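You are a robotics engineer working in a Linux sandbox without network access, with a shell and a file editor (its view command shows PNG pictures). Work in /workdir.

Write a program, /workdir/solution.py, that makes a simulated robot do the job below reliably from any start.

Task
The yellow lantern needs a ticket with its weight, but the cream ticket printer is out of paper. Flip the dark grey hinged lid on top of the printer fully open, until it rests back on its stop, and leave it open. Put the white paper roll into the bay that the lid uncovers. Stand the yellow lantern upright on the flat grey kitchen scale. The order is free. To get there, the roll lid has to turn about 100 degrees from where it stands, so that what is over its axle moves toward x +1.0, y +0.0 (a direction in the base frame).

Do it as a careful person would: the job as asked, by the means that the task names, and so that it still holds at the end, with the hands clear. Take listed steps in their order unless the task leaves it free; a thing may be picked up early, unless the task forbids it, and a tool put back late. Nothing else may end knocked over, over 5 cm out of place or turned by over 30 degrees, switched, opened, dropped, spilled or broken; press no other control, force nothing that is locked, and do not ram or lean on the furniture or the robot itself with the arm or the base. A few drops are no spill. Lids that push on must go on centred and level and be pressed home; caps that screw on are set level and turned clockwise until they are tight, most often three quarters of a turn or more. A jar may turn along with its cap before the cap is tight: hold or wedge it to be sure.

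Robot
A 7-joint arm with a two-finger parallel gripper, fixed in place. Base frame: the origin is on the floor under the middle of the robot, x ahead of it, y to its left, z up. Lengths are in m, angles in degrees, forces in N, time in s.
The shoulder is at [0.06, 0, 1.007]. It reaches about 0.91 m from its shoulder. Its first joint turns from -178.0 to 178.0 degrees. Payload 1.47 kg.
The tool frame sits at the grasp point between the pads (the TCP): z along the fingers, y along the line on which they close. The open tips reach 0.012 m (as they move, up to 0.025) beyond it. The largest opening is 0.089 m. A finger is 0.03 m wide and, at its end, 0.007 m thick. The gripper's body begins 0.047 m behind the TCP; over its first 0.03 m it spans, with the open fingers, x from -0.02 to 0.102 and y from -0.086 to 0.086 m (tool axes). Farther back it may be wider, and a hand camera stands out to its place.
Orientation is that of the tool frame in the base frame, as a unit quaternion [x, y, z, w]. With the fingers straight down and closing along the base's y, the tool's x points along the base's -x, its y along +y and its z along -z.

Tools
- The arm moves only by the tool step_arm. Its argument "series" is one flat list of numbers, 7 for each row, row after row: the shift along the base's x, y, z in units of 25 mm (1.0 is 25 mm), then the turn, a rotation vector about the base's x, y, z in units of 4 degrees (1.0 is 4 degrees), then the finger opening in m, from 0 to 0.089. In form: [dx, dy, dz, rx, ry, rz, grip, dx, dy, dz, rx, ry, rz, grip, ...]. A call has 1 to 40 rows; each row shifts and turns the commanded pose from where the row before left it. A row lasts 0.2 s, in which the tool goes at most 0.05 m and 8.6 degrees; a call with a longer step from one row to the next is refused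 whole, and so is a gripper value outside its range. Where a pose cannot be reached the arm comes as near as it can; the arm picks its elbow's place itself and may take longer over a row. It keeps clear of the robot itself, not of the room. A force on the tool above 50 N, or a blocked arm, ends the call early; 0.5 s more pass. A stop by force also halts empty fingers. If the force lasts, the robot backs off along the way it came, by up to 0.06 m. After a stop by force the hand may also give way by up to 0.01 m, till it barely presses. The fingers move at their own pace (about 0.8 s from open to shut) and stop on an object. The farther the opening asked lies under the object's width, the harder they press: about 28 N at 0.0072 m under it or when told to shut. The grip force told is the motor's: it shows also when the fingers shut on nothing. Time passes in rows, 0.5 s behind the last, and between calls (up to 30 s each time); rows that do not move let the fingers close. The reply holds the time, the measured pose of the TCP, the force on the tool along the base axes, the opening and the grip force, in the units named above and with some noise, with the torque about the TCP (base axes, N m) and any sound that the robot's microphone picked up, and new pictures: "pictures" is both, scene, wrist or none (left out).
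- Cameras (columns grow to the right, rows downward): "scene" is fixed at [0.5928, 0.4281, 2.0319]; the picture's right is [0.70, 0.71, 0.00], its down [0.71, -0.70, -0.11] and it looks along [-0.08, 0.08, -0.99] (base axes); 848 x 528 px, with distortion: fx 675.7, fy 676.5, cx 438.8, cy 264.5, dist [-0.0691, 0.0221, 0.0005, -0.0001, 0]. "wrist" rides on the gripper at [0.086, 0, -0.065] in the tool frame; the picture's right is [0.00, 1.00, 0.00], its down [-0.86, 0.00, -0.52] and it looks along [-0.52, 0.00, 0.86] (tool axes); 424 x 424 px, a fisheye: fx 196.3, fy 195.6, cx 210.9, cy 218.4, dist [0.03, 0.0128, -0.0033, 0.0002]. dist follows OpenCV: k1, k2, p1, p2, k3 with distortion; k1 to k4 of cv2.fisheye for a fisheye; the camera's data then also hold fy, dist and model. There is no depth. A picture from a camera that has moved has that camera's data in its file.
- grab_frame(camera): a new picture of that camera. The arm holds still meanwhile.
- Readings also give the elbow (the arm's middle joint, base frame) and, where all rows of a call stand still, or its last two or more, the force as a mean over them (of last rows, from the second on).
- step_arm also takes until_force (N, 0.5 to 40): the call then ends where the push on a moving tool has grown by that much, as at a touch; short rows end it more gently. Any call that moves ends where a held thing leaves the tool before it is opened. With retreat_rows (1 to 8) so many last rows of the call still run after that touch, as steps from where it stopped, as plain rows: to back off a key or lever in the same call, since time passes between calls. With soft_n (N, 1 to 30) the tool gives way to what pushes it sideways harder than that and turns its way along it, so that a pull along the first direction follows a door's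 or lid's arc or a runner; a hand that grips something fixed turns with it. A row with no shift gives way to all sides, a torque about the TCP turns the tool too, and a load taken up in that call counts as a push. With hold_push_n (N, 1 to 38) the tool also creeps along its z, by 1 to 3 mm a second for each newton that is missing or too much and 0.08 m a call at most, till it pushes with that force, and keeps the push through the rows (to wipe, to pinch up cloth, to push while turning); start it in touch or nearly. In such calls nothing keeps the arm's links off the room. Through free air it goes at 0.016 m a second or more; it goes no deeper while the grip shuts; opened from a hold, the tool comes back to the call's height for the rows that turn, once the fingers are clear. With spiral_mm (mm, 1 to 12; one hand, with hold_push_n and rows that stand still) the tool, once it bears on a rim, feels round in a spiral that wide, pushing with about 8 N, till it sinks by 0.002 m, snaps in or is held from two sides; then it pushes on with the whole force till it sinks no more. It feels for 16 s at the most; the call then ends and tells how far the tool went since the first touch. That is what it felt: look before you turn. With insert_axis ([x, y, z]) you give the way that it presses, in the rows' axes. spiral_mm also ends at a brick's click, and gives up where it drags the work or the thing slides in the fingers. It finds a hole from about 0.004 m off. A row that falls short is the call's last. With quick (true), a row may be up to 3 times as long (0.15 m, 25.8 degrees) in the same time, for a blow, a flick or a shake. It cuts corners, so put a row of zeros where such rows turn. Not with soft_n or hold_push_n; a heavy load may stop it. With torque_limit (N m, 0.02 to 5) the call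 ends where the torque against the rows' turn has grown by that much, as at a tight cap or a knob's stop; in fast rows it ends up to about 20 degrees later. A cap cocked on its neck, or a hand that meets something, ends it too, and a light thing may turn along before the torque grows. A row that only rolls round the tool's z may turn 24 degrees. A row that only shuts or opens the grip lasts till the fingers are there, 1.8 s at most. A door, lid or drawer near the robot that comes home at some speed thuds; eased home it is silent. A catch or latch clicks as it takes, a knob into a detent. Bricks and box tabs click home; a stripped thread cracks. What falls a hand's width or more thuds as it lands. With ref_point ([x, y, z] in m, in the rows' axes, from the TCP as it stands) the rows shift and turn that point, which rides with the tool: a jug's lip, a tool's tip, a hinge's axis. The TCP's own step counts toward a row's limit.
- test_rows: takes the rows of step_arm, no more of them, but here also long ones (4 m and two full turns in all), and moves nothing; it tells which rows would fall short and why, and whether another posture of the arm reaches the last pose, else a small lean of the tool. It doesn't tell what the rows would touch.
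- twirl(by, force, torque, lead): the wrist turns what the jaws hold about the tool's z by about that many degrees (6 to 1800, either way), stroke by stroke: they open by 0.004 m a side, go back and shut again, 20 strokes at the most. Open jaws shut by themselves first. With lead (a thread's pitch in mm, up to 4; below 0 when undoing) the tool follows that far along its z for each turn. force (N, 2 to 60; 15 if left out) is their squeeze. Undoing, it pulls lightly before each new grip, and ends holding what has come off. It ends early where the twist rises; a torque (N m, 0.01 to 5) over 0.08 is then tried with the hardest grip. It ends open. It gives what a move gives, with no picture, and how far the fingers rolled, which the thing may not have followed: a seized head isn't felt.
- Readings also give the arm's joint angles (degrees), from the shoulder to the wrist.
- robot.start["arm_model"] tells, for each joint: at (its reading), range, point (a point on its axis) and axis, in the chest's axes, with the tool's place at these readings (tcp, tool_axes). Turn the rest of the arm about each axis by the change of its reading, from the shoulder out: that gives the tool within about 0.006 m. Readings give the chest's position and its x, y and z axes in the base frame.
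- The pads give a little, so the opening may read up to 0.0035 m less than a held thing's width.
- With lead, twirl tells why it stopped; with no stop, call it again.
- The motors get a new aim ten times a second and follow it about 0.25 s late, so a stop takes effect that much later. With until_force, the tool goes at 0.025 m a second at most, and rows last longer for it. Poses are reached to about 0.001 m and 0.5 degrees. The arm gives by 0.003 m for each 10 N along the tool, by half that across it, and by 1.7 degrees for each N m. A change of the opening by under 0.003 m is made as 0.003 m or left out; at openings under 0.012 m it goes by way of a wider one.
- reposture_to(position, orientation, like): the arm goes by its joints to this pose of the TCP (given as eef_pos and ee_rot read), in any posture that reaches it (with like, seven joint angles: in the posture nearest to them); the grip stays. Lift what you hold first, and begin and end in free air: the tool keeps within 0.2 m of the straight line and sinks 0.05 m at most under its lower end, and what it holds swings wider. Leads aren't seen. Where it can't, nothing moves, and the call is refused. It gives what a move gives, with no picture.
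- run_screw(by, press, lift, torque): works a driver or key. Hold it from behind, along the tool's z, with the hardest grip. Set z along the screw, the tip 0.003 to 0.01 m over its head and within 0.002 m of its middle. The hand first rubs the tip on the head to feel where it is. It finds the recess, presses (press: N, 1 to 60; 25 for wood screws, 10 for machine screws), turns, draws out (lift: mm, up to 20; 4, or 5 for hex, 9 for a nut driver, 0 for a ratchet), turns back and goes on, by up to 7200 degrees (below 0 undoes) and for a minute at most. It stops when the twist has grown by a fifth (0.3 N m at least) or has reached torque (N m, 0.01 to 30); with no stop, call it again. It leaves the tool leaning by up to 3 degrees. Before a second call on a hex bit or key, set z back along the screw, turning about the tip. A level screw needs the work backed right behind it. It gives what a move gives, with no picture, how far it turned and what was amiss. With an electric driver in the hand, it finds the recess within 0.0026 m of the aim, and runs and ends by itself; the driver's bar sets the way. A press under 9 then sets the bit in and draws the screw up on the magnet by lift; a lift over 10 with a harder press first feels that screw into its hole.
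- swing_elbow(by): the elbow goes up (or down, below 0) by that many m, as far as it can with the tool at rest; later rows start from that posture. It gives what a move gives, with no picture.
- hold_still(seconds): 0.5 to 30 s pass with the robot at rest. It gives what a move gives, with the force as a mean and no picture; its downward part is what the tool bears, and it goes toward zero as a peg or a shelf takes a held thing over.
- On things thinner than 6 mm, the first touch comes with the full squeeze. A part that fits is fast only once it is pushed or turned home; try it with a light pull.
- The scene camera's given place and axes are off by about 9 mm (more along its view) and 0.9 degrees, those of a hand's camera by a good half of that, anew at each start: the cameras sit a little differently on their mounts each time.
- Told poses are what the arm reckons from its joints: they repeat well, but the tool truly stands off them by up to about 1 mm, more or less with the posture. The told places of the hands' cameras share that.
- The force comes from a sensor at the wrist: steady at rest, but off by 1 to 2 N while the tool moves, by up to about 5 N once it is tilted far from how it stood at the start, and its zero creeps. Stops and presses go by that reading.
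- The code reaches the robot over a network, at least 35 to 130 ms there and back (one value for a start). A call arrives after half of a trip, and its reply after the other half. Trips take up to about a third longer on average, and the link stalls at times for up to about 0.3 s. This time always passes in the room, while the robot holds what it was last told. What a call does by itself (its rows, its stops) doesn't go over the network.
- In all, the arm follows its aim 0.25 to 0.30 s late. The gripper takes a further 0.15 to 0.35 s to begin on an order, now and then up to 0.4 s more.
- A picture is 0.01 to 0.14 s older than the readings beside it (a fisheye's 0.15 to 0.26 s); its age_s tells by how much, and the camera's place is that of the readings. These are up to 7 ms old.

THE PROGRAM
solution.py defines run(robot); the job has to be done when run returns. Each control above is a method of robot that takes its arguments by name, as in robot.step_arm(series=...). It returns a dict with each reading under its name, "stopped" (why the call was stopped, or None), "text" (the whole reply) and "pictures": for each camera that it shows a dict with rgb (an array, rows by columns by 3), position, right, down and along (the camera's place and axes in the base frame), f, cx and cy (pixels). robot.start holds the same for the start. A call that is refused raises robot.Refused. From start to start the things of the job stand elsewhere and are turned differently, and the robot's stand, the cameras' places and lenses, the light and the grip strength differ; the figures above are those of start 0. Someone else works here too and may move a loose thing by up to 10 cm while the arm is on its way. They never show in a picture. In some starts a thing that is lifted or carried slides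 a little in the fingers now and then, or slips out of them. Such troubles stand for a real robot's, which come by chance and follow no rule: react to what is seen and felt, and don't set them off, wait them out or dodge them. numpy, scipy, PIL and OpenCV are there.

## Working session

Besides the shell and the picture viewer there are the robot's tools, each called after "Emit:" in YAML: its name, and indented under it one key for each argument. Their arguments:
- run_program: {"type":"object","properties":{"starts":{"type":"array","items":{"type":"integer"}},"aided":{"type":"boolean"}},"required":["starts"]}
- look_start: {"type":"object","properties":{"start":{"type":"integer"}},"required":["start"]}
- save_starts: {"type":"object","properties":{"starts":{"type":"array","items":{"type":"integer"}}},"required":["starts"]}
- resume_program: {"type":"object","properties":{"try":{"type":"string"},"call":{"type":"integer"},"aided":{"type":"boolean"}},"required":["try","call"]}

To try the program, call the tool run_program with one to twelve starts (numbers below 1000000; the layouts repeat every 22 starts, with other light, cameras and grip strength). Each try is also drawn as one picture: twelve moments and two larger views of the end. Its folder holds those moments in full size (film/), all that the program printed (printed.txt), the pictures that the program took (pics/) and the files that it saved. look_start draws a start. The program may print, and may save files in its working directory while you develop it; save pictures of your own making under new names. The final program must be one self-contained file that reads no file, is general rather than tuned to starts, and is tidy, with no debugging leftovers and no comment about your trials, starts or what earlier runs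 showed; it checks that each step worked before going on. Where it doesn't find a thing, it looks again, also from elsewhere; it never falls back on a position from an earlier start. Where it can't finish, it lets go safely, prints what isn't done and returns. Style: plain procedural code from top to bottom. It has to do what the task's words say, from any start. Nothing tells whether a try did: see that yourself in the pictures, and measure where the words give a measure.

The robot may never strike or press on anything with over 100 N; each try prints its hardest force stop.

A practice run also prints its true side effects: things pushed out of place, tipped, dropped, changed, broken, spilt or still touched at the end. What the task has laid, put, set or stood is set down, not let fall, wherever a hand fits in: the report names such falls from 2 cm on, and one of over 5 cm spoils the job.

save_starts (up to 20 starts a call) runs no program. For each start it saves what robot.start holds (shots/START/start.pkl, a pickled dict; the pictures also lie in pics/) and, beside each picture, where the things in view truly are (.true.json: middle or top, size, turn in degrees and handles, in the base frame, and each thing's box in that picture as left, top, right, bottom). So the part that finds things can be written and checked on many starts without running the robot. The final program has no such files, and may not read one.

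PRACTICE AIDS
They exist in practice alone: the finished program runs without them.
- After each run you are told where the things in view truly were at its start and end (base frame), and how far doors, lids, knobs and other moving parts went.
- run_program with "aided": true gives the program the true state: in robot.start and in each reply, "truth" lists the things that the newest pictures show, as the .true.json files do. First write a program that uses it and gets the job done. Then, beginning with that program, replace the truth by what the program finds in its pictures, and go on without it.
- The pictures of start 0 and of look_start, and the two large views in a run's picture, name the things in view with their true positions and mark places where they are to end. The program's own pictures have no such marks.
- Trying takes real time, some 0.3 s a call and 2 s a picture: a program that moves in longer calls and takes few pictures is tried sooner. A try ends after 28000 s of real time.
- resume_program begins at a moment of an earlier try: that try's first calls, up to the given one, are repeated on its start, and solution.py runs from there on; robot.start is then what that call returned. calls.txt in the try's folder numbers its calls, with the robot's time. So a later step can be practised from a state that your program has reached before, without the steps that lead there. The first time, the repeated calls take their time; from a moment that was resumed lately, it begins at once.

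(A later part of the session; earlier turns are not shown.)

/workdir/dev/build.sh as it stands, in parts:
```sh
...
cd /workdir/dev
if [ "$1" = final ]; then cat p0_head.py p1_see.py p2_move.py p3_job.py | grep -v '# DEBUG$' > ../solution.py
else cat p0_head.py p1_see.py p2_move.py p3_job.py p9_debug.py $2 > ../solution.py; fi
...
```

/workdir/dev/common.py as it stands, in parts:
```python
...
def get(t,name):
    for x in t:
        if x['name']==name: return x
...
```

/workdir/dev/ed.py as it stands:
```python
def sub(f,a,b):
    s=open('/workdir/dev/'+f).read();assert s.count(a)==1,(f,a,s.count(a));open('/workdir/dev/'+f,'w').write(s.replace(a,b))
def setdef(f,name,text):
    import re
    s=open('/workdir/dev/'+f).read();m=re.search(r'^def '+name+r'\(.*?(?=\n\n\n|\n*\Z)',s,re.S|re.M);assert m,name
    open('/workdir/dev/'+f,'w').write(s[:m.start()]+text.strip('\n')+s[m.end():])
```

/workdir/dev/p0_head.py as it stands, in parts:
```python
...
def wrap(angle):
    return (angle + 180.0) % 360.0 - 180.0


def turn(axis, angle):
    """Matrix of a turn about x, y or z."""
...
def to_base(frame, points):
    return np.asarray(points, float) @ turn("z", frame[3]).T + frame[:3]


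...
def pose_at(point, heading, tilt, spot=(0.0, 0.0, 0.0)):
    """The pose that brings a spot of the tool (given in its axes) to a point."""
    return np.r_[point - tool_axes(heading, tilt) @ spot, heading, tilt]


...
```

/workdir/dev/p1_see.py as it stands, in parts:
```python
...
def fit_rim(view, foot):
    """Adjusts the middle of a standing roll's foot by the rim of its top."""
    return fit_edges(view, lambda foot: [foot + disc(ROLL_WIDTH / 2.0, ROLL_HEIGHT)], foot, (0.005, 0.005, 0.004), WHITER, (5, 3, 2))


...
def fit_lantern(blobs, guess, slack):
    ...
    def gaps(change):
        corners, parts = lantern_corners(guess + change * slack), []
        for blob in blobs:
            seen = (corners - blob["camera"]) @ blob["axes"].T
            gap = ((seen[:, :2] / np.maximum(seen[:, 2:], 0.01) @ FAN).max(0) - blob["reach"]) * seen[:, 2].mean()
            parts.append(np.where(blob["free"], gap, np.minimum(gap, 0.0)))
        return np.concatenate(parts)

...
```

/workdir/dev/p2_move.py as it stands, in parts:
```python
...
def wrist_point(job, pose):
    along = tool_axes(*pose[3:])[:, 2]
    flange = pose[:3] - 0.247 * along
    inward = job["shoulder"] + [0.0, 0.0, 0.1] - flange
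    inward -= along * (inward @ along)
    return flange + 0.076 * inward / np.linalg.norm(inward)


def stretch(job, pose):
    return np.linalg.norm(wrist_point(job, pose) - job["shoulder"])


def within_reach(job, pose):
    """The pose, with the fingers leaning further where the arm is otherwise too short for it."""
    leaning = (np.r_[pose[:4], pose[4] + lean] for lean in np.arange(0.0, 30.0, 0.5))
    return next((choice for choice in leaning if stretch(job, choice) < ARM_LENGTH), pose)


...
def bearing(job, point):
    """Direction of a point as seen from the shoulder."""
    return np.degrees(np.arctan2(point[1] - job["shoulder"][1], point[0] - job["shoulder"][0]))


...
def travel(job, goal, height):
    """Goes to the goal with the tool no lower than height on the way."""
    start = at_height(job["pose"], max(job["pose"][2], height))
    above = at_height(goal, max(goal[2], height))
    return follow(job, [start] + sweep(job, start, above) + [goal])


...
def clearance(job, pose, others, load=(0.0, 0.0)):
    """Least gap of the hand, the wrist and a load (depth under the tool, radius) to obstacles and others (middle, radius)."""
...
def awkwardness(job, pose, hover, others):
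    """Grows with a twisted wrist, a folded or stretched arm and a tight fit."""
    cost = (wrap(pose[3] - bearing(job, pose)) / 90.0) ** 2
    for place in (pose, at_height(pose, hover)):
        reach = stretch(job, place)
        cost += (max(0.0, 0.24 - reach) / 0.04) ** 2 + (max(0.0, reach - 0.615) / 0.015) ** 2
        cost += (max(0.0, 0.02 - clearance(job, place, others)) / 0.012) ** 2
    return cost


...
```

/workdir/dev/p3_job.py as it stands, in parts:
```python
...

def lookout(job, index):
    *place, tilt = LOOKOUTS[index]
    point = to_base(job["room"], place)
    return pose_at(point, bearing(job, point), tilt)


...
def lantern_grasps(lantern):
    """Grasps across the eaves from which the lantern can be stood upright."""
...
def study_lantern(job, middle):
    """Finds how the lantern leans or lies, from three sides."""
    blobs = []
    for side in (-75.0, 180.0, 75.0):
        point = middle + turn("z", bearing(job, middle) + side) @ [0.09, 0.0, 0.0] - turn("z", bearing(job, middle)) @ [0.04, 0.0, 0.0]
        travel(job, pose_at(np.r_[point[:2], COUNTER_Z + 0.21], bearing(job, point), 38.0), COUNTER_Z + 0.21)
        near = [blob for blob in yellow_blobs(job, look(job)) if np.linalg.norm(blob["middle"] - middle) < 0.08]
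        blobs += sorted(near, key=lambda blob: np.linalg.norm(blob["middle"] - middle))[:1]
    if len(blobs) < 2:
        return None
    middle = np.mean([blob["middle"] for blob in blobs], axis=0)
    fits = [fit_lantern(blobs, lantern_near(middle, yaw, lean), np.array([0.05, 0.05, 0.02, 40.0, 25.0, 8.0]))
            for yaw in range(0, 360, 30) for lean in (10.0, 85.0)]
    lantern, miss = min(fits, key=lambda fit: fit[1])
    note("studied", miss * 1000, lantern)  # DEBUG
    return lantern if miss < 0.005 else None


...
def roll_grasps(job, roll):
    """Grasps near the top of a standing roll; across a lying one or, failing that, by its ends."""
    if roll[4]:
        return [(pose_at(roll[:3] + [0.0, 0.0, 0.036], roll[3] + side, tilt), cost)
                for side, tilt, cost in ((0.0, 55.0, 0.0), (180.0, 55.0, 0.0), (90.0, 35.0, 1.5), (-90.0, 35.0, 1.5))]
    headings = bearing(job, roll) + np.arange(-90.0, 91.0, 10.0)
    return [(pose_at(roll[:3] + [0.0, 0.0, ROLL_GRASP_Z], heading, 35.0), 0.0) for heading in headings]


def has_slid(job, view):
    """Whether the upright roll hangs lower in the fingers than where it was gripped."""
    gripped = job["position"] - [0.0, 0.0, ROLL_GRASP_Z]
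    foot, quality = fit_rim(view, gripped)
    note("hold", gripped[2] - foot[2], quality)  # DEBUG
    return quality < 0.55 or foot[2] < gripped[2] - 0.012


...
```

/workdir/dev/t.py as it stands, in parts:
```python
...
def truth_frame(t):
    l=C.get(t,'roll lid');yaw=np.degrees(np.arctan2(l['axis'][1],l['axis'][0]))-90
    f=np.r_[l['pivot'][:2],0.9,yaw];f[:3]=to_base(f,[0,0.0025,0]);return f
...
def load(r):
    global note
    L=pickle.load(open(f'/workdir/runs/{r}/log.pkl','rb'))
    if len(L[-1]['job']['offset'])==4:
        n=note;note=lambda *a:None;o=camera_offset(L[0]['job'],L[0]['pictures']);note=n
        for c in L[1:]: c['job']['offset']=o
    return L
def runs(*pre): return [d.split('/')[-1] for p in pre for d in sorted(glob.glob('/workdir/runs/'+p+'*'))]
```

```bash
cd /workdir/dev && cat > h2.py <<'E'
from t import *
note=lambda *a:None
rows=[]
for r in runs('015','016','017','018','019'):
    try: L=pickle.load(open(f'/workdir/runs/{r}/log.pkl','rb'))
    except Exception as e: continue
    for i,c in enumerate(L[1:],1):
        j=c['job']
        if 'joints' not in j: continue
        if j['joints'][1]<-33:
            w=wrist_point(j,j['pose'])-j['shoulder']
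            rows.append((round(j['joints'][1]),r,i,c['tag'],round(stretch(j,j['pose']),3),round(np.hypot(*w[:2]),3),round(w[2],3),np.round(j['joints']).astype(int).tolist(),round(np.linalg.norm(j['pose'][:2]-j['shoulder'][:2]),3),round(bearing(j,j['pose']))))
for x in sorted(rows)[:70]: print(*x)
E
python3 h2.py; python3 -c "
import pickle;s=pickle.load(open('/workdir/shots/14/start.pkl','rb'));print(s['arm_model'])"; cat /workdir/shots/14/pics/000_scene.json
```

```text
-54 019_start23 9 study_lantern 0.289 0.145 0.251 [20, -54, 2, 151, 4, 45, -3] 0.356 23
-49 018_start33 9 study_lantern 0.3 0.164 0.251 [15, -49, 3, 148, 4, 43, -3] 0.376 18
-49 019_start14 44 pick_up 0.301 0.189 0.235 [-16, -49, -21, 148, 16, 60, -65] 0.327 -25
-49 019_start14 45 pick_up 0.274 0.186 0.202 [-16, -49, -22, 154, 16, 55, -67] 0.325 -24
-49 019_start33 9 study_lantern 0.3 0.164 0.251 [15, -49, 3, 149, 4, 42, -4] 0.376 18
-48 019_start14 46 pick_up 0.249 0.183 0.17 [-16, -48, -24, 159, 16, 50, -70] 0.323 -24
-48 019_start14 48 bring_to_printer 0.253 0.183 0.174 [-16, -48, -24, 158, 16, 51, -69] 0.323 -24
-46 019_start14 16 pick_up 0.3 0.188 0.235 [-19, -46, 12, 148, -26, 64, 73] 0.326 -24
-46 019_start14 17 pick_up 0.273 0.184 0.202 [-20, -46, 12, 153, -26, 59, 76] 0.323 -24
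-46 019_start14 22 pick_up 0.3 0.186 0.235 [-19, -46, 12, 148, -26, 64, 73] 0.324 -24
-46 019_start14 23 pick_up 0.272 0.182 0.202 [-19, -46, 12, 153, -26, 59, 76] 0.322 -24
-46 019_start14 29 pick_up 0.3 0.188 0.235 [-20, -46, 12, 148, -25, 64, 73] 0.326 -24
-46 019_start14 30 pick_up 0.273 0.184 0.202 [-20, -46, 13, 153, -26, 59, 76] 0.323 -24
-46 019_start14 36 pick_up 0.3 0.188 0.235 [-20, -46, 12, 148, -26, 64, 73] 0.326 -24
-46 019_start14 37 pick_up 0.273 0.184 0.202 [-20, -46, 13, 153, -26, 59, 76] 0.323 -24
-46 019_start14 47 pick_up 0.228 0.182 0.138 [-14, -46, -26, 163, 17, 44, -73] 0.323 -24
-45 019_start14 24 pick_up 0.249 0.183 0.17 [-20, -45, 13, 158, -28, 53, 79] 0.323 -24
-45 019_start14 26 bring_to_printer 0.253 0.183 0.174 [-20, -45, 13, 157, -28, 54, 78] 0.323 -24
-45 019_start14 33 bring_to_printer 0.253 0.183 0.174 [-21, -45, 14, 157, -27, 54, 78] 0.323 -24
-45 019_start14 38 pick_up 0.249 0.183 0.17 [-20, -45, 14, 158, -28, 54, 79] 0.323 -24
-45 019_start14 40 bring_to_printer 0.253 0.183 0.174 [-21, -45, 14, 157, -27, 54, 78] 0.323 -24
-44 019_start14 18 pick_up 0.249 0.183 0.17 [-20, -44, 13, 158, -28, 54, 79] 0.323 -24
-44 019_start14 31 pick_up 0.249 0.183 0.17 [-21, -44, 14, 158, -27, 53, 79] 0.323 -24
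-43 019_start14 41 face_printer 0.236 0.182 0.15 [-22, -43, 15, 160, -28, 50, 81] 0.323 -24
-42 019_start0 16 pick_up 0.299 0.2 0.222 [41, -42, 14, 149, -14, 45, 43] 0.381 49
-42 019_start0 17 pick_up 0.273 0.198 0.188 [40, -42, 16, 154, -15, 39, 46] 0.379 49
-42 019_start14 19 pick_up 0.228 0.182 0.138 [-22, -42, 15, 162, -30, 48, 83] 0.323 -24
-42 019_start14 25 pick_up 0.228 0.182 0.138 [-21, -42, 14, 162, -30, 47, 83] 0.323 -24
-42 019_start14 32 pick_up 0.228 0.182 0.138 [-22, -42, 15, 162, -29, 47, 83] 0.323 -24
-42 019_start14 39 pick_up 0.228 0.182 0.138 [-22, -42, 15, 162, -30, 48, 83] 0.323 -24
-40 019_start0 18 pick_up 0.251 0.197 0.155 [39, -40, 18, 158, -16, 33, 48] 0.379 49
-39 018_start37 27 pick_up 0.297 0.206 0.214 [0, -39, -6, 148, -20, 37, 26] 0.408 -9
-38 018_start33 19 study_lantern 0.328 0.212 0.251 [15, -38, -1, 143, -2, 37, 1] 0.424 13
-38 018_start33 31 study_lantern 0.328 0.211 0.251 [20, -38, -5, 142, -7, 38, 5] 0.423 13
-38 018_start33 57 study_lantern 0.328 0.212 0.251 [12, -38, 1, 143, 2, 37, 0] 0.424 13
-36 018_start33 47 pick_up 0.304 0.217 0.213 [5, -36, -9, 148, -11, 34, 8] 0.421 -5
-36 018_start37 28 pick_up 0.275 0.209 0.179 [-1, -36, -7, 153, -22, 30, 27] 0.41 -10
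-36 019_start33 24 pick_up 0.304 0.218 0.213 [-6, -36, 0, 148, 1, 33, -1] 0.422 -5
-35 018_start33 48 pick_up 0.28 0.217 0.178 [4, -35, -10, 152, -12, 27, 9] 0.421 -6
-35 019_start23 34 survey 0.435 0.208 0.382 [12, -35, 4, 119, 3, 81, -3] 0.346 18
-34 018_start37 31 bring_to_printer 0.257 0.209 0.149 [-3, -34, -6, 156, -23, 24, 29] 0.411 -10
-34 019_start0 19 pick_up 0.312 0.229 0.213 [56, -34, -7, 146, -8, 33, 7] 0.433 48
-34 019_start33 25 pick_up 0.281 0.218 0.178 [-6, -34, 0, 153, 1, 26, -1] 0.422 -6
-33 018_start37 29 pick_up 0.254 0.209 0.144 [-4, -33, -6, 157, -24, 23, 30] 0.411 -10
{'at': [-63.06, -13.9, -0.85, 87.05, -0.19, 106.88, 116.07], 'range': [[-175.0, 175.0], [-116.0, 118.0], [-175.0, 175.0], [-3.0, 181.0], [-175.0, 175.0], [-95.0, 178.0], [-175.0, 175.0]], 'point': [[0.06, 0.0, 0.0], [0.06, 0.0, 0.0], [0.0281, 0.0628, 0.2844], [0.0505, 0.017, 0.297], [0.1844, -0.2574, 0.4705], [0.1844, -0.2574, 0.4705], [0.2178, -0.3257, 0.3734]], 'axis': [[0.0, 0.0, 1.0], [0.8915, 0.4531, 0.0], [-0.1089, 0.2142, 0.9707], [0.8979, 0.4403, 0.0036], [0.4204, -0.8598, 0.2898], [0.8983, 0.4394, 0.0003], [0.0001, 0.0006, -1.0]], 'slides': [False, False, False, False, False, False, False], 'tcp': [0.2178, -0.3256, 0.2236], 'tool_axes': [[-1.0, 0.0001, -0.0001], [0.0001, 1.0, 0.0006], [0.0001, 0.0006, -1.0]]}
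{"position": [0.3021, -0.4014, 2.0585], "right": [0.8179, -0.5754, 0.0], "down": [-0.5703, -0.8107, -0.1323], "along": [0.0761, 0.1082, -0.9912], "f": 642.7, "cx": 438.8, "cy": 264.5, "fy": 643.4, "dist": [-0.0691, 0.0221, 0.0005, -0.0001, 0], "model": "radial", "age_s": 0.081}
```

View /workdir/runs/020_start14/film.png

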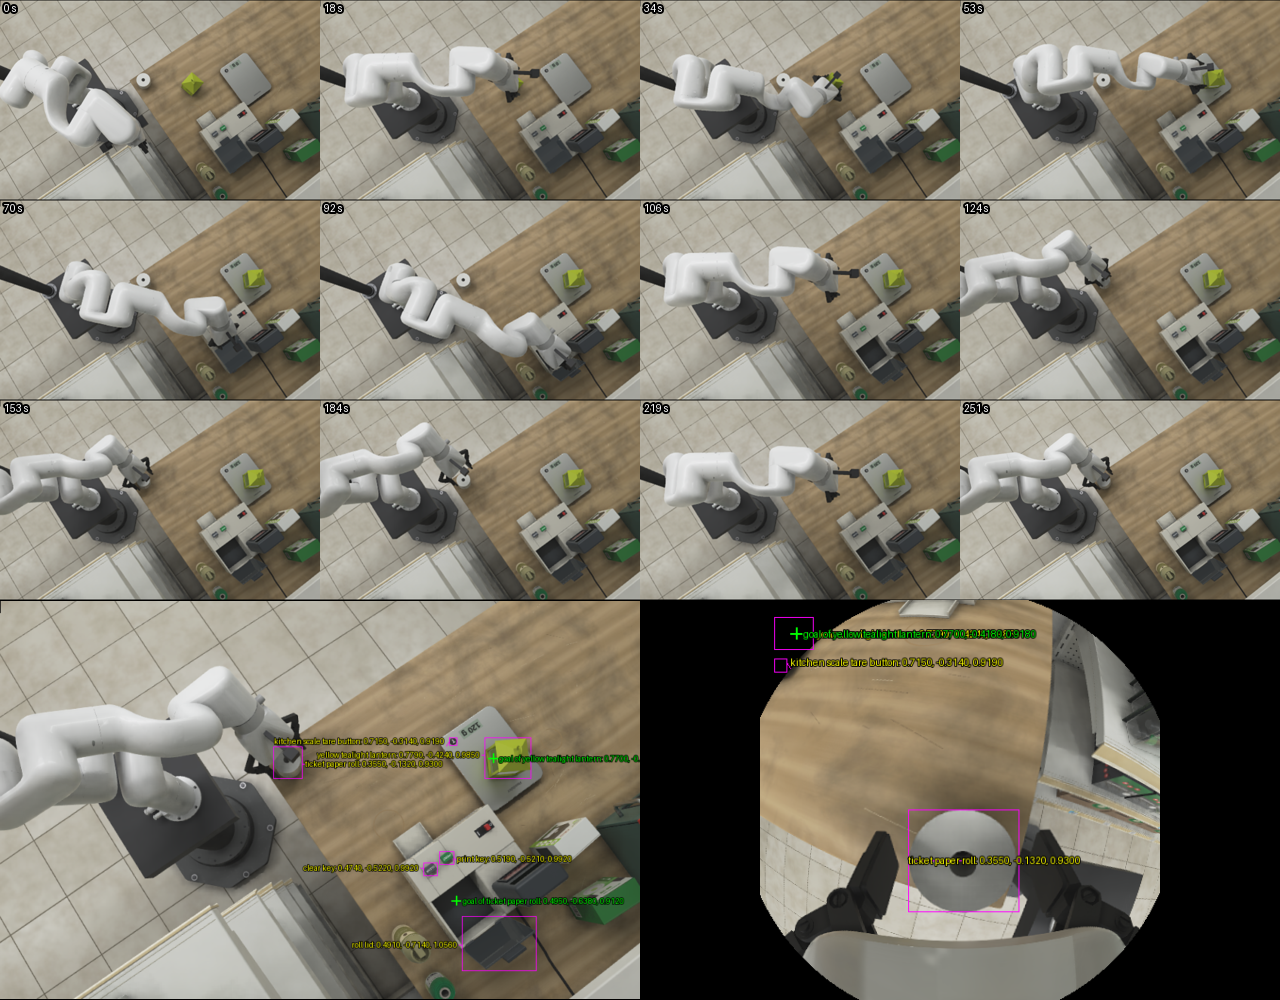

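```bash
cd /workdir
cat > solution.py <<'E'
import numpy as np
from scipy.spatial.transform import Rotation
def show(t,r): print(t,r['stopped'],r['eef_pos'],r['joint angles'],r['elbow'])
def run(robot):
    print(robot.test_rows(series=[0,0,1.04,0,0,0,0.084]*4)['text'][:400])
    r=robot.step_arm(series=[0,0,1.04,0,0,0,0.084]*4);show('plain',r)
    r=robot.step_arm(series=[0.3,-0.13,1.04,0,0,0,0.084]*4);show('out+up',r)
    r=robot.step_arm(series=[-0.3,0.13,-1.04,0,0,0,0.084]*3);show('back',r)
    r=robot.step_arm(series=[-0.3,0.13,0.3,0,0,0,0.084]*4);show('in',r)
    r=robot.step_arm(series=[0,0,1.04,0,0,0,0.084]*3);show('plain',r)
E
```

```text
(no output)
```

Emit:
resume_program:
  try: "019_start14"
  call: 132

```text
start 14: the program ran to its end; ended at 254 s after 6 calls; force stops 0; side effects: none; picture: runs/021_start14/film.png
truly, at the start (base frame, m): roll lid middle [0.491, -0.631, 0.99], turned to -0.0 degrees (shut 0.0, open 100.0); ticket paper roll middle [0.355, -0.131, 0.93], turned -122.0 degrees; yellow tealight lantern middle [0.53, -0.277, 0.967], turned -77.0 degrees; kitchen scale pan top [0.77, -0.418, 0.918], turned 180.0 degrees; olive cockroach spray can middle [0.002, -0.443, 1.215], turned 162.0 degrees; solar wall light box middle [0.062, -0.495, 1.523], turned 180.0 degrees; olive cockroach spray can middle [0.345, -0.62, 1.017], turned 180.0 degrees; solar wall light box middle [-0.044, -0.405, 1.523], turned 180.0 degrees; clear key middle [0.475, -0.519, 0.992], slid to -0.0 (shut 0.0, open 0.003); print key middle [0.52, -0.519, 0.992], slid to -0.0 (shut 0.0, open 0.003)
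truly, at the end (base frame, m): roll lid middle [0.491, -0.714, 1.056], turned to 100.0 degrees (shut 0.0, open 100.0); ticket paper roll middle [0.355, -0.132, 0.93], turned -124.0 degrees; printer roll bay top [0.495, -0.638, 0.912], turned -180.0 degrees; yellow tealight lantern middle [0.779, -0.424, 0.985], turned -120.0 degrees; kitchen scale pan top [0.77, -0.418, 0.918], turned 180.0 degrees
truly, parts that move: roll lid turns from 0 (shut) to 100 (open) degrees: -0 at the start, -0 to 100 on the way, 100 at the end; clear key slides from 0 (shut) to 3 (open) mm: -0 at the start, -0 to -0 on the way, -0 at the end; print key slides from 0 (shut) to 3 (open) mm: -0 at the start, -0 to -0 on the way, -0 at the end; kitchen scale tare button slides from 0 (shut) to 2 (open) mm: -0 at the start, -0 to -0 on the way, -0 at the end
every row is in reach
plain None [0.3548, -0.1321, 1.0742] [-18.4, -46.2, 11.2, 145.7, -25.6, 66.1, 72.3] [-0.1038, 0.0649, 1.247]
out+up None [0.3852, -0.1453, 1.1781] [-20.9, -36.6, 11.1, 123.9, -25.0, 76.6, 65.7] [-0.0609, 0.057, 1.273]
back None [0.3629, -0.1344, 1.0997] [-19.4, -44.1, 11.5, 140.7, -25.2, 68.5, 70.6] [-0.0941, 0.0649, 1.2531]
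in None [0.3319, -0.1221, 1.1301] [-18.0, -50.0, 11.4, 138.8, -23.4, 75.8, 67.5] [-0.119, 0.069, 1.235]
plain None [0.3321, -0.1224, 1.2074] [-19.7, -45.1, 11.5, 123.6, -23.0, 84.9, 62.6] [-0.0981, 0.068, 1.2501]
```

```bash
cd /workdir && grep -n "pick_up\|stage\|lantern [0-9]\|path\|put_on" runs/019_start23/dbg.txt | cut -c1-230 | sed -n 12,75p; grep "STOP\|pick_up\|put_on\|stage 0\|survey" runs/019_start24/dbg.txt | cut -c1-260 | head -50
```

```text
19:   lantern 0.8254 [ 0.5112  0.31    0.9    31.2144  0.      0.    ]
20:   stage 3 0.0003
21:   path 0.04 0.0
30:   lantern 6.1356 [0.5079 0.1817 0.9    0.2599 0.     0.    ]
35:11 pick_up t 73.4 [-0.498  0.077  0.146] 132 -23 [34, 16, 2, 84, -18, 95, -51] 0.0888 0.0 [('ticket', [0.503, -0.064, 0.93], -11.0, 0), ('yellow', [0.507, 0.21, 0.936], 177.0, 89)]
36:   lantern 0.8691 [ 0.5027  0.1416  0.9321 80.7234 87.8712 -6.1085]
37:   stage 0 0.0018
38:12 pick_up t 76.5 [-0.497  0.076  0.111] 132 -23 [33, 16, 2, 90, -18, 89, -49] 0.0884 0.0 [('ticket', [0.503, -0.064, 0.93], -11.0, 0), ('yellow', [0.507, 0.21, 0.936], 177.0, 89)]
39:   lantern 0.9421 [ 0.5035  0.1414  0.9321 81.3162 87.8712 -6.1085]
40:   stage 1 0.0009
41:13 pick_up t 79.5 [-0.497  0.076  0.077] 132 -23 [33, 16, 2, 95, -18, 84, -48] 0.0884 0.1 [('ticket', [0.503, -0.064, 0.93], -11.0, 0), ('yellow', [0.507, 0.21, 0.936], 177.0, 89)]
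42:   lantern 1.2815 [ 0.5022  0.1415  0.9321 80.3398 87.8712 -6.1085]
43:   stage 2 0.0013
44:14 pick_up t 82.5 [-0.497  0.076  0.042] 131 -23 [33, 18, 2, 98, -18, 79, -46] 0.0888 0.1 [('ticket', [0.503, -0.064, 0.93], -11.0, 0), ('yellow', [0.507, 0.21, 0.936], 177.0, 89)]
45:   lantern 0.0001 [ 0.5076  0.2558  0.9321 80.753  87.8712 -6.1085]
46:   stage 3 0.1144
47:15 pick_up t 87.4 [-0.574  0.16   0.147] 132 -23 [41, 37, 5, 52, -19, 108, -44] 0.0884 0.0 [('ticket', [0.503, -0.064, 0.93], -11.0, 0), ('yellow', [0.507, 0.21, 0.936], 177.0, 89)]
48:   lantern 0.7921 [ 0.5022  0.1373  0.9321 80.8313 87.8712 -6.1085]
49:   stage 0 0.1186
50:16 pick_up t 91.5 [-0.495  0.072  0.147] 132 -23 [31, 15, 5, 85, -19, 94, -50] 0.0888 0.0 [('ticket', [0.503, -0.064, 0.93], -11.0, 0), ('yellow', [0.507, 0.21, 0.936], 177.0, 89)]
51:   lantern 1.0164 [ 0.5021  0.1415  0.9321 80.3937 87.8712 -6.1085]
52:   stage 0 0.0042
53:17 pick_up t 94.5 [-0.497  0.076  0.112] 131 -23 [31, 16, 5, 90, -19, 90, -48] 0.0884 0.0 [('ticket', [0.503, -0.064, 0.93], -11.0, 0), ('yellow', [0.507, 0.21, 0.936], 177.0, 89)]
54:   lantern 0.8902 [ 0.503   0.1414  0.9321 80.9964 87.8712 -6.1085]
55:   stage 1 0.0009
56:18 pick_up t 97.6 [-0.497  0.076  0.077] 132 -23 [31, 16, 5, 95, -19, 84, -47] 0.0884 0.0 [('ticket', [0.503, -0.064, 0.93], -11.0, 0), ('yellow', [0.507, 0.21, 0.936], 177.0, 89)]
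57:   lantern 1.2212 [ 0.5032  0.1413  0.9321 80.9881 87.8712 -6.1085]
58:   stage 2 0.0002
59:19 pick_up t 100.6 [-0.496  0.076  0.042] 132 -23 [33, 18, 2, 98, -19, 79, -46] 0.0888 0.3 [('ticket', [0.503, -0.064, 0.93], -11.0, 0), ('yellow', [0.507, 0.21, 0.936], 177.0, 89)]
60:   lantern 0.0001 [ 0.5077  0.2552  0.9321 81.3682 87.8712 -6.1085]
61:   stage 3 0.1139
62:20 pick_up t 105.5 [-0.574  0.159  0.146] 132 -23 [41, 36, 5, 54, -19, 107, -44] 0.0888 0.1 [('ticket', [0.503, -0.064, 0.93], -11.0, 0), ('yellow', [0.507, 0.21, 0.936], 177.0, 89)]
63:   lantern 0.7546 [ 0.5025  0.1375  0.9321 81.2055 87.8712 -6.1085]
64:   stage 0 0.1178
65:21 pick_up t 109.7 [-0.494  0.073  0.147] 132 -23 [32, 15, 4, 85, -19, 95, -51] 0.0888 0.1 [('ticket', [0.503, -0.064, 0.93], -11.0, 0), ('yellow', [0.507, 0.21, 0.936], 177.0, 89)]
66:   lantern 0.9493 [ 0.5027  0.1414  0.9321 80.4858 87.8712 -6.1085]
67:   stage 0 0.004
68:22 pick_up t 112.8 [-0.497  0.076  0.112] 131 -23 [31, 16, 4, 90, -19, 90, -48] 0.0888 0.0 [('ticket', [0.503, -0.064, 0.93], -11.0, 0), ('yellow', [0.507, 0.21, 0.936], 177.0, 89)]
69:   lantern 0.8939 [ 0.5035  0.1418  0.9321 81.2375 87.8712 -6.1085]
70:   stage 1 0.0009
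71:23 pick_up t 115.8 [-0.497  0.076  0.077] 132 -23 [31, 16, 4, 94, -19, 84, -47] 0.0884 0.1 [('ticket', [0.503, -0.064, 0.93], -11.0, 0), ('yellow', [0.507, 0.21, 0.936], 177.0, 89)]
72:   lantern 0.932 [ 0.502   0.1414  0.9321 80.1789 87.8712 -6.1085]
73:   stage 2 0.0015
74:24 pick_up t 118.8 [-0.497  0.076  0.042] 131 -23 [31, 18, 4, 98, -19, 80, -45] 0.0884 0.0 [('ticket', [0.503, -0.064, 0.93], -11.0, 0), ('yellow', [0.507, 0.21, 0.936], 177.0, 89)]
75:   lantern 1000.0 None
76:   stage 3 0.0
77:   path 0.04 0.0
78:25 put_on_scale t 128.3 [-0.363  0.131  0.123] 61 65 [46, 5, -29, 114, 172, 4, -170] 0.0736 28.2 [('ticket', [0.503, -0.064, 0.93], -11.0, 0), ('yellow', [0.647, 0.169, 1.01], 106.0, 1)]
80:26 put_on_scale t 131.9 [-0.282  0.272  0.122] 61 65 [20, 37, 4, 74, 125, -9, -124] 0.0736 27.9 [('ticket', [0.503, -0.064, 0.93], -11.0, 0), ('yellow', [0.803, 0.212, 1.008], 106.0, 1)]
90:   lantern 0.8375 [ 0.8019  0.2114  0.918  16.1728  0.      0.    ]
117:35 pick_up t 209.0 [-0.299 -0.13   0.161] 37 35 [-3, -30, -5, 144, -5, 32, 4] 0.0884 0.0 [('ticket', [0.503, -0.064, 0.93], -11.0, 0), ('yellow', [0.803, 0.211, 0.985], 106.0, 0)]
119:   stage 0 0.0
120:36 pick_up t 212.1 [-0.3   -0.131  0.126] 37 35 [-3, -28, -5, 148, -5, 25, 4] 0.0884 0.1 [('ticket', [0.503, -0.064, 0.93], -11.0, 0), ('yellow', [0.803, 0.211, 0.985], 106.0, 0)]
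122:   stage 1 0.0
123:37 pick_up t 215.2 [-0.3   -0.131  0.091] 37 35 [-4, -25, -5, 152, -6, 18, 4] 0.0884 0.0 [('ticket', [0.503, -0.064, 0.93], -11.0, 0), ('yellow', [0.803, 0.211, 0.985], 106.0, 0)]
125:   stage 2 0.0
126:38 pick_up t 218.2 [-0.299 -0.131  0.056] 37 35 [-4, -21, -5, 155, -6, 11, 5] 0.0884 0.1 [('ticket', [0.503, -0.064, 0.93], -11.0, 0), ('yellow', [0.803, 0.211, 0.985], 106.0, 0)]
128:   stage 3 0.002
131:   path 0.04 0.05
148:   lantern 0.836 [ 0.8014  0.211   0.918  16.1506  0.      0.    ]
1 survey t 11.0 [-0.401 -0.     0.301] 53 25 [7, -14, 1, 102, 0, 67, 0] 0.0888 0.1 [('ticket', [0.603, -0.16, 0.93], 66.0, 0), ('yellow', [0.581, 0.119, 0.967], 174.0, 0)]
2 survey t 13.1 [-0.4 -0.   0.3] 53 25 [7, -12, 1, 100, 0, 67, 0] 0.0888 0.1 [('ticket', [0.603, -0.16, 0.93], 66.0, 0), ('yellow', [0.581, 0.119, 0.967], 174.0, 0)]
3 pick_up t 18.0 [-0.427  0.048  0.19 ] 39 43 [-1, -16, 16, 130, -23, 27, 40] 0.0888 0.1 [('ticket', [0.603, -0.16, 0.93], 66.0, 0), ('yellow', [0.581, 0.119, 0.967], 174.0, 0)]
   stage 0 0.0006
4 pick_up t 21.2 [-0.427  0.049  0.155] 39 43 [-4, -15, 18, 134, -28, 22, 44] 0.0888 0.1 [('ticket', [0.603, -0.16, 0.93], 66.0, 0), ('yellow', [0.581, 0.119, 0.967], 174.0, 0)]
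5 pick_up t 24.4 [-0.427  0.048  0.12 ] 39 43 [-7, -12, 21, 137, -35, 17, 51] 0.0888 0.1 [('ticket', [0.603, -0.16, 0.93], 66.0, 0), ('yellow', [0.581, 0.119, 0.967], 174.0, 0)]
6 pick_up t 27.7 [-0.427  0.048  0.085] 39 43 [-12, -9, 24, 138, -47, 13, 62] 0.0888 0.1 [('ticket', [0.603, -0.16, 0.93], 66.0, 0), ('yellow', [0.581, 0.119, 0.967], 174.0, 0)]
   STOP 30.6 stopped in row 5: the held thing left the tool; the commande [-0.7, 1.1, 0.1] 0.062 0.1 [-0.4521  0.0422  0.1243]
7 survey t 54.3 [-0.4    0.     0.299] 53 25 [12, -12, -4, 100, -1, 66, 1] 0.0888 0.1 [('ticket', [0.603, -0.16, 0.93], 66.0, 0), ('yellow', [0.622, 0.08, 0.967], 176.0, 0)]
8 pick_up t 58.7 [-0.37   0.05   0.189] 41 43 [5, -10, 4, 126, -22, 23, 30] 0.0888 0.1 [('ticket', [0.603, -0.16, 0.93], 66.0, 0), ('yellow', [0.622, 0.08, 0.967], 176.0, 0)]
   stage 0 0.0004
9 pick_up t 61.8 [-0.37   0.05   0.155] 41 43 [3, -8, 5, 130, -26, 18, 35] 0.0888 0.0 [('ticket', [0.603, -0.16, 0.93], 66.0, 0), ('yellow', [0.622, 0.08, 0.967], 176.0, 0)]
10 pick_up t 65.0 [-0.37   0.05   0.119] 41 43 [1, -5, 6, 132, -34, 13, 42] 0.0888 0.0 [('ticket', [0.603, -0.16, 0.93], 66.0, 0), ('yellow', [0.622, 0.08, 0.967], 176.0, 0)]
11 pick_up t 68.2 [-0.37   0.05   0.084] 41 43 [-2, -2, 7, 133, -47, 9, 54] 0.0888 0.0 [('ticket', [0.603, -0.16, 0.93], 66.0, 0), ('yellow', [0.622, 0.08, 0.967], 176.0, 0)]
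   STOP 71.9 stopped in row 8: the held thing left the tool; the commande [-0.6, 0.4, 2.3] 0.062 1.1 [-0.3703  0.1064  0.1244]
12 survey t 79.1 [-0.4 -0.   0.3] 53 25 [4, -12, 3, 100, 1, 67, -1] 0.0888 0.1 [('ticket', [0.603, -0.16, 0.93], 66.0, 0), ('yellow', [0.665, 0.11, 0.967], -166.0, 0)]
13 pick_up t 83.6 [-0.361  0.1    0.19 ] 59 43 [6, -2, 4, 118, 7, 21, -9] 0.0888 0.1 [('ticket', [0.603, -0.16, 0.93], 66.0, 0), ('yellow', [0.665, 0.11, 0.967], -166.0, 0)]
   stage 0 0.0005
14 pick_up t 86.9 [-0.36   0.1    0.156] 59 43 [6, 0, 4, 122, 8, 15, -10] 0.0888 0.1 [('ticket', [0.603, -0.16, 0.93], 66.0, 0), ('yellow', [0.665, 0.11, 0.967], -166.0, 0)]
15 pick_up t 90.0 [-0.36  0.1   0.12] 60 43 [6, 3, 4, 125, 12, 10, -14] 0.0888 0.0 [('ticket', [0.603, -0.16, 0.93], 66.0, 0), ('yellow', [0.665, 0.11, 0.967], -166.0, 0)]
16 pick_up t 93.2 [-0.36   0.1    0.085] 59 43 [6, 6, 6, 127, 16, 4, -18] 0.0888 0.1 [('ticket', [0.603, -0.16, 0.93], 66.0, 0), ('yellow', [0.665, 0.11, 0.967], -166.0, 0)]
   STOP 96.5 stopped in row 5: the held thing left the tool; the commande [-0.1, 1.1, 0.6] 0.062 0.1 [-0.3726  0.1346  0.1248]
17 survey t 103.8 [-0.4 -0.   0.3] 53 25 [7, -12, 0, 100, 0, 66, 0] 0.0888 0.1 [('ticket', [0.603, -0.16, 0.93], 66.0, 0), ('yellow', [0.694, 0.136, 0.967], -169.0, 0)]
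18 pick_up t 108.6 [-0.358  0.14   0.19 ] 57 43 [10, 5, 3, 110, -1, 22, 1] 0.0888 0.0 [('ticket', [0.603, -0.16, 0.93], 66.0, 0), ('yellow', [0.694, 0.136, 0.967], -169.0, 0)]
   stage 0 0.0008
19 pick_up t 111.7 [-0.357  0.139  0.155] 57 43 [10, 6, 2, 114, -3, 16, 3] 0.0888 0.1 [('ticket', [0.603, -0.16, 0.93], 66.0, 0), ('yellow', [0.694, 0.136, 0.967], -169.0, 0)]
20 pick_up t 114.9 [-0.357  0.139  0.12 ] 57 43 [10, 9, 2, 117, -4, 11, 4] 0.0888 0.0 [('ticket', [0.603, -0.16, 0.93], 66.0, 0), ('yellow', [0.694, 0.136, 0.967], -169.0, 0)]
21 pick_up t 118.2 [-0.357  0.139  0.085] 56 43 [11, 12, 1, 120, -5, 6, 6] 0.0888 0.1 [('ticket', [0.603, -0.16, 0.93], 66.0, 0), ('yellow', [0.694, 0.136, 0.967], -169.0, 0)]
22 put_on_scale t 122.2 [-0.371  0.134  0.124] 58 43 [9, 6, 4, 120, -2, 11, 2] 0.0736 27.7 [('ticket', [0.603, -0.16, 0.93], 66.0, 0), ('yellow', [0.681, 0.143, 1.006], -167.0, 0)]
23 put_on_scale t 125.8 [-0.285  0.274  0.125] 58 43 [11, 39, 3, 72, -3, 26, 2] 0.0736 28.5 [('ticket', [0.603, -0.16, 0.93], 66.0, 0), ('yellow', [0.841, 0.179, 1.007], -167.0, 0)]
   STOP 129.4 stopped in row 15: the force on the tool changed by as much  [0.3, 1.0, 1.0] 0.0736 27.9 [-0.2843  0.2743  0.1034]
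   STOP 130.8 stopped in row 4: the force on the tool changed by as much a [0.1, 1.0, 1.2] 0.0736 28.0 [-0.2841  0.2744  0.1035]
24 survey t 141.3 [-0.4   -0.001  0.3  ] 53 25 [6, -12, 2, 101, 0, 67, 0] 0.0888 0.0 [('ticket', [0.603, -0.16, 0.93], 66.0, 0), ('yellow', [0.841, 0.179, 0.985], -167.0, 0)]
   STOP 152.8 stopped in row 9: the force on the tool changed by as much a [-1.3, 0.5, 0.2] 0.0595 0.0 [-0.1328  0.0014  0.1112]
   STOP 154.1 stopped in row 4: the force on the tool changed by as much a [-1.6, 0.7, 0.6] 0.0595 0.6 [-0.1329  0.0013  0.1112]
   STOP 177.2 stopped in row 11: the force on the tool changed by as much  [-1.5, 1.3, -0.1] 0.0 20.0 [-0.0102 -0.0042  0.1917]
30 survey t 189.7 [-0.4    0.     0.299] 53 25 [3, -12, 4, 101, 2, 66, -1] 0.0888 0.0 [('ticket', [0.603, -0.16, 0.93], 66.0, 0), ('yellow', [0.841, 0.179, 0.985], -167.0, 0)]
31 pick_up t 195.0 [-0.211 -0.129  0.161] 39 35 [-6, -6, -11, 122, 11, 30, -19] 0.0888 0.0 [('ticket', [0.603, -0.16, 0.93], 66.0, 0), ('yellow', [0.841, 0.179, 0.985], -167.0, 0)]
   stage 0 0.0028
32 pick_up t 198.1 [-0.208 -0.129  0.125] 39 35 [-6, -4, -12, 126, 13, 24, -21] 0.0888 0.0 [('ticket', [0.603, -0.16, 0.93], 66.0, 0), ('yellow', [0.841, 0.179, 0.985], -167.0, 0)]
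33 pick_up t 201.3 [-0.209 -0.129  0.09 ] 39 35 [-5, -1, -12, 129, 18, 18, -25] 0.0888 0.1 [('ticket', [0.603, -0.16, 0.93], 66.0, 0), ('yellow', [0.841, 0.179, 0.985], -167.0, 0)]
34 pick_up t 204.4 [-0.208 -0.13   0.055] 39 35 [-5, 2, -11, 131, 25, 13, -32] 0.0888 0.1 [('ticket', [0.603, -0.16, 0.93], 66.0, 0), ('yellow', [0.841, 0.179, 0.985], -167.0, 0)]
   STOP 227.5 stopped in row 16: the force on the tool changed by as much  [-1.5, 0.6, 0.6] 0.0636 27.8 [-0.0636  0.0023  0.0674]
   STOP 228.8 stopped in row 4: the force on the tool changed by as much a [-1.2, 0.6, 0.8] 0.0636 27.8 [-0.0637  0.0022  0.0674]
39 survey t 242.5 [-0.4   -0.001  0.3  ] 53 25 [13, -12, -4, 100, -2, 67, 1] 0.0888 0.1 [('ticket', [0.798, -0.17, 0.942], 27.0, 0), ('yellow', [0.841, 0.179, 0.985], -167.0, 0)]
```

```bash
cd /workdir/dev && python3 - <<'E'
from ed import *
sub('p1_see.py','''            gap = ((seen[:, :2] / np.maximum(seen[:, 2:], 0.01) @ FAN).max(0) - blob["reach"]) * seen[:, 2].mean()
''','''            reach = (seen[:, :2] / np.maximum(seen[:, 2:], 0.01) @ FAN).max(0)
            gap = (reach - blob["reach"]) * max(seen[:, 2].mean(), 0.08)
''')
sub('p2_move.py','''def within_reach(job, pose):''','''def folding(job, pose):
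    """By how much the wrist comes so near over the shoulder that the elbow folds back toward the robot's mast."""
    wrist = (wrist_point(job, pose) - job["shoulder"]) @ turn("z", bearing(job, pose))
    return max(0.0, 0.24 - np.hypot(max(wrist[0], 0.0), wrist[1]))


def viewpoint(job, point, tilt):
    """A pose for looking from this point, further out and more upright where the arm would fold."""
    pose = pose_at(point, bearing(job, point), tilt)
    while folding(job, pose) > 0.01:
        pose += np.r_[turn("z", pose[3]) @ [0.005, 0.0, 0.0], 0.0, -2.0]
    return pose


def within_reach(job, pose):''')
sub('p2_move.py','''        reach = stretch(job, place)
        cost += (max(0.0, 0.24 - reach) / 0.04) ** 2 + (max(0.0, reach - 0.615) / 0.015) ** 2
''','''        cost += (folding(job, place) / 0.04) ** 2 + (max(0.0, stretch(job, place) - 0.615) / 0.015) ** 2
''')
setdef('p3_job.py','lookout','''
def lookout(job, index):
    *place, tilt = LOOKOUTS[index]
    return viewpoint(job, to_base(job["room"], place), tilt)
''')
sub('p3_job.py','''        point = middle + turn("z", bearing(job, middle) + side) @ [0.09, 0.0, 0.0] - turn("z", bearing(job, middle)) @ [0.04, 0.0, 0.0]
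        travel(job, pose_at(np.r_[point[:2], COUNTER_Z + 0.21], bearing(job, point), 38.0), COUNTER_Z + 0.21)
''','''        aside = turn("z", side) @ [0.09, 0.0, 0.0] - [0.04, 0.0, 0.0]
        point = to_base(np.r_[middle[:2], COUNTER_Z + 0.21, bearing(job, middle)], aside)
        travel(job, viewpoint(job, point, 38.0), point[2])
''')
sub('p3_job.py','''    foot, quality = fit_rim(view, gripped)
''','''    fits = [fit_rim(view, gripped - [0.0, 0.0, depth]) for depth in (0.0, 0.012, 0.024, 0.036)]
    foot, quality = max(fits, key=lambda fit: fit[1])
''')
sub('p3_job.py','return quality < 0.55 or foot[2]','return quality < 0.4 or foot[2]')
sub('p3_job.py','np.arange(-90.0, 91.0, 10.0)','np.arange(-100.0, 101.0, 10.0)')
E
cat > g1.py <<'E'
from t import *
import json
note=lambda *a:None
for n in range(22):
    st=pickle.load(open(f'/workdir/shots/{n}/start.pkl','rb'))
    t=json.load(open(f'/workdir/shots/{n}/pics/000_scene.true.json'))['things']
    job={'shoulder':np.array(st['chest position'])+st['arm_model']['point'][1]}
    P=truth_frame(t);job['printer']=job['room']=P
    la=C.get(t,'yellow tealight lantern');ro=C.get(t,'ticket paper roll')
    L=np.r_[la['centre'][:2],0.9,la['yaw'],0,0];Ro=np.r_[ro['centre'][:2],0.9,0,0]
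    out=[]
    for gs,oth in ((lantern_grasps(L),[(Ro[:3]+[0,0,0.025],0.045)]),(roll_grasps(job,Ro),[])):
        c,p=min(((g[1]+awkwardness(job,g[0],g[0][2]+STAGES[0],oth),g[0]) for g in gs),key=lambda x:x[0])
        out.append('r %.2f d%4d tilt %d fold %.3f clear %.3f cost %.1f'%(np.linalg.norm(p[:2]-job['shoulder'][:2]),wrap(p[3]-bearing(job,p)),p[4],folding(job,p),clearance(job,p,oth),c))
    print(n,' | '.join(out),[int(lookout(job,i)[4]) for i in range(4)])
E
python3 g1.py
```

```text
0 r 0.59 d   7 tilt 43 fold 0.000 clear 0.067 cost 0.0 | r 0.38 d  50 tilt 35 fold 0.006 clear 0.037 cost 0.3 [25, 15, 35, 25]
1 r 0.54 d  -3 tilt 43 fold 0.000 clear 0.067 cost 0.0 | r 0.45 d   0 tilt 35 fold 0.000 clear 0.038 cost 0.0 [25, 11, 35, 25]
2 r 0.53 d -19 tilt 43 fold 0.000 clear 0.067 cost 0.0 | r 0.57 d  20 tilt 35 fold 0.000 clear 0.025 cost 0.0 [25, 15, 35, 25]
3 r 0.38 d  67 tilt 43 fold 0.000 clear 0.053 cost 0.6 | r 0.47 d   0 tilt 35 fold 0.000 clear 0.038 cost 0.0 [25, 15, 35, 25]
4 r 0.65 d  34 tilt 43 fold 0.000 clear 0.067 cost 0.1 | r 0.50 d   0 tilt 35 fold 0.000 clear 0.038 cost 0.0 [25, 15, 35, 25]
5 r 0.55 d  15 tilt 43 fold 0.000 clear 0.067 cost 0.0 | r 0.45 d   0 tilt 35 fold 0.000 clear 0.038 cost 0.0 [25, 15, 35, 25]
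6 r 0.60 d   0 tilt 43 fold 0.000 clear 0.057 cost 0.0 | r 0.52 d   0 tilt 35 fold 0.000 clear 0.038 cost 0.0 [25, 15, 35, 25]
7 r 0.42 d  62 tilt 43 fold 0.000 clear 0.067 cost 0.5 | r 0.47 d   0 tilt 35 fold 0.000 clear 0.038 cost 0.0 [25, 15, 35, 25]
8 r 0.53 d -29 tilt 43 fold 0.000 clear 0.063 cost 0.1 | r 0.48 d   0 tilt 35 fold 0.000 clear 0.038 cost 0.0 [25, 15, 35, 25]
9 r 0.48 d -40 tilt 43 fold 0.000 clear 0.067 cost 0.2 | r 0.44 d   0 tilt 35 fold 0.000 clear 0.038 cost 0.0 [25, 15, 35, 25]
10 r 0.36 d -75 tilt 43 fold 0.000 clear 0.067 cost 0.7 | r 0.43 d  20 tilt 35 fold 0.005 clear 0.038 cost 0.1 [25, 11, 35, 25]
11 r 0.35 d  86 tilt 43 fold 0.000 clear 0.032 cost 0.9 | r 0.42 d  30 tilt 35 fold 0.002 clear 0.038 cost 0.1 [25, 15, 35, 25]
12 r 0.65 d  13 tilt 43 fold 0.000 clear 0.067 cost 0.0 | r 0.51 d   0 tilt 35 fold 0.000 clear 0.038 cost 0.0 [25, 15, 35, 25]
13 r 0.38 d  67 tilt 43 fold 0.000 clear 0.064 cost 0.6 | r 0.51 d   0 tilt 35 fold 0.000 clear 0.038 cost 0.0 [25, 11, 35, 25]
14 r 0.54 d  43 tilt 43 fold 0.000 clear 0.067 cost 0.2 | r 0.32 d  70 tilt 35 fold 0.010 clear 0.038 cost 0.7 [25, 15, 35, 25]
15 r 0.51 d -27 tilt 43 fold 0.000 clear 0.058 cost 0.1 | r 0.41 d -40 tilt 35 fold 0.000 clear 0.038 cost 0.2 [25, 15, 35, 25]
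16 r 0.61 d  13 tilt 43 fold 0.000 clear 0.067 cost 0.0 | r 0.56 d   0 tilt 35 fold 0.000 clear 0.038 cost 0.0 [25, 15, 35, 25]
17 r 0.55 d  42 tilt 43 fold 0.000 clear 0.067 cost 0.2 | r 0.29 d -80 tilt 35 fold 0.011 clear 0.038 cost 0.9 [25, 15, 35, 25]
18 r 0.47 d  44 tilt 43 fold 0.000 clear 0.065 cost 0.2 | r 0.43 d  20 tilt 35 fold 0.004 clear 0.038 cost 0.1 [25, 15, 35, 25]
19 r 0.60 d  29 tilt 43 fold 0.000 clear 0.067 cost 0.1 | r 0.35 d -70 tilt 35 fold 0.000 clear 0.038 cost 0.6 [25, 7, 35, 25]
20 r 0.39 d  75 tilt 43 fold 0.000 clear 0.045 cost 0.7 | r 0.44 d   0 tilt 35 fold 0.003 clear 0.038 cost 0.0 [25, 15, 35, 25]
21 r 0.46 d -41 tilt 43 fold 0.000 clear 0.067 cost 0.2 | r 0.29 d  80 tilt 35 fold 0.010 clear 0.038 cost 0.9 [25, 15, 35, 25]
```

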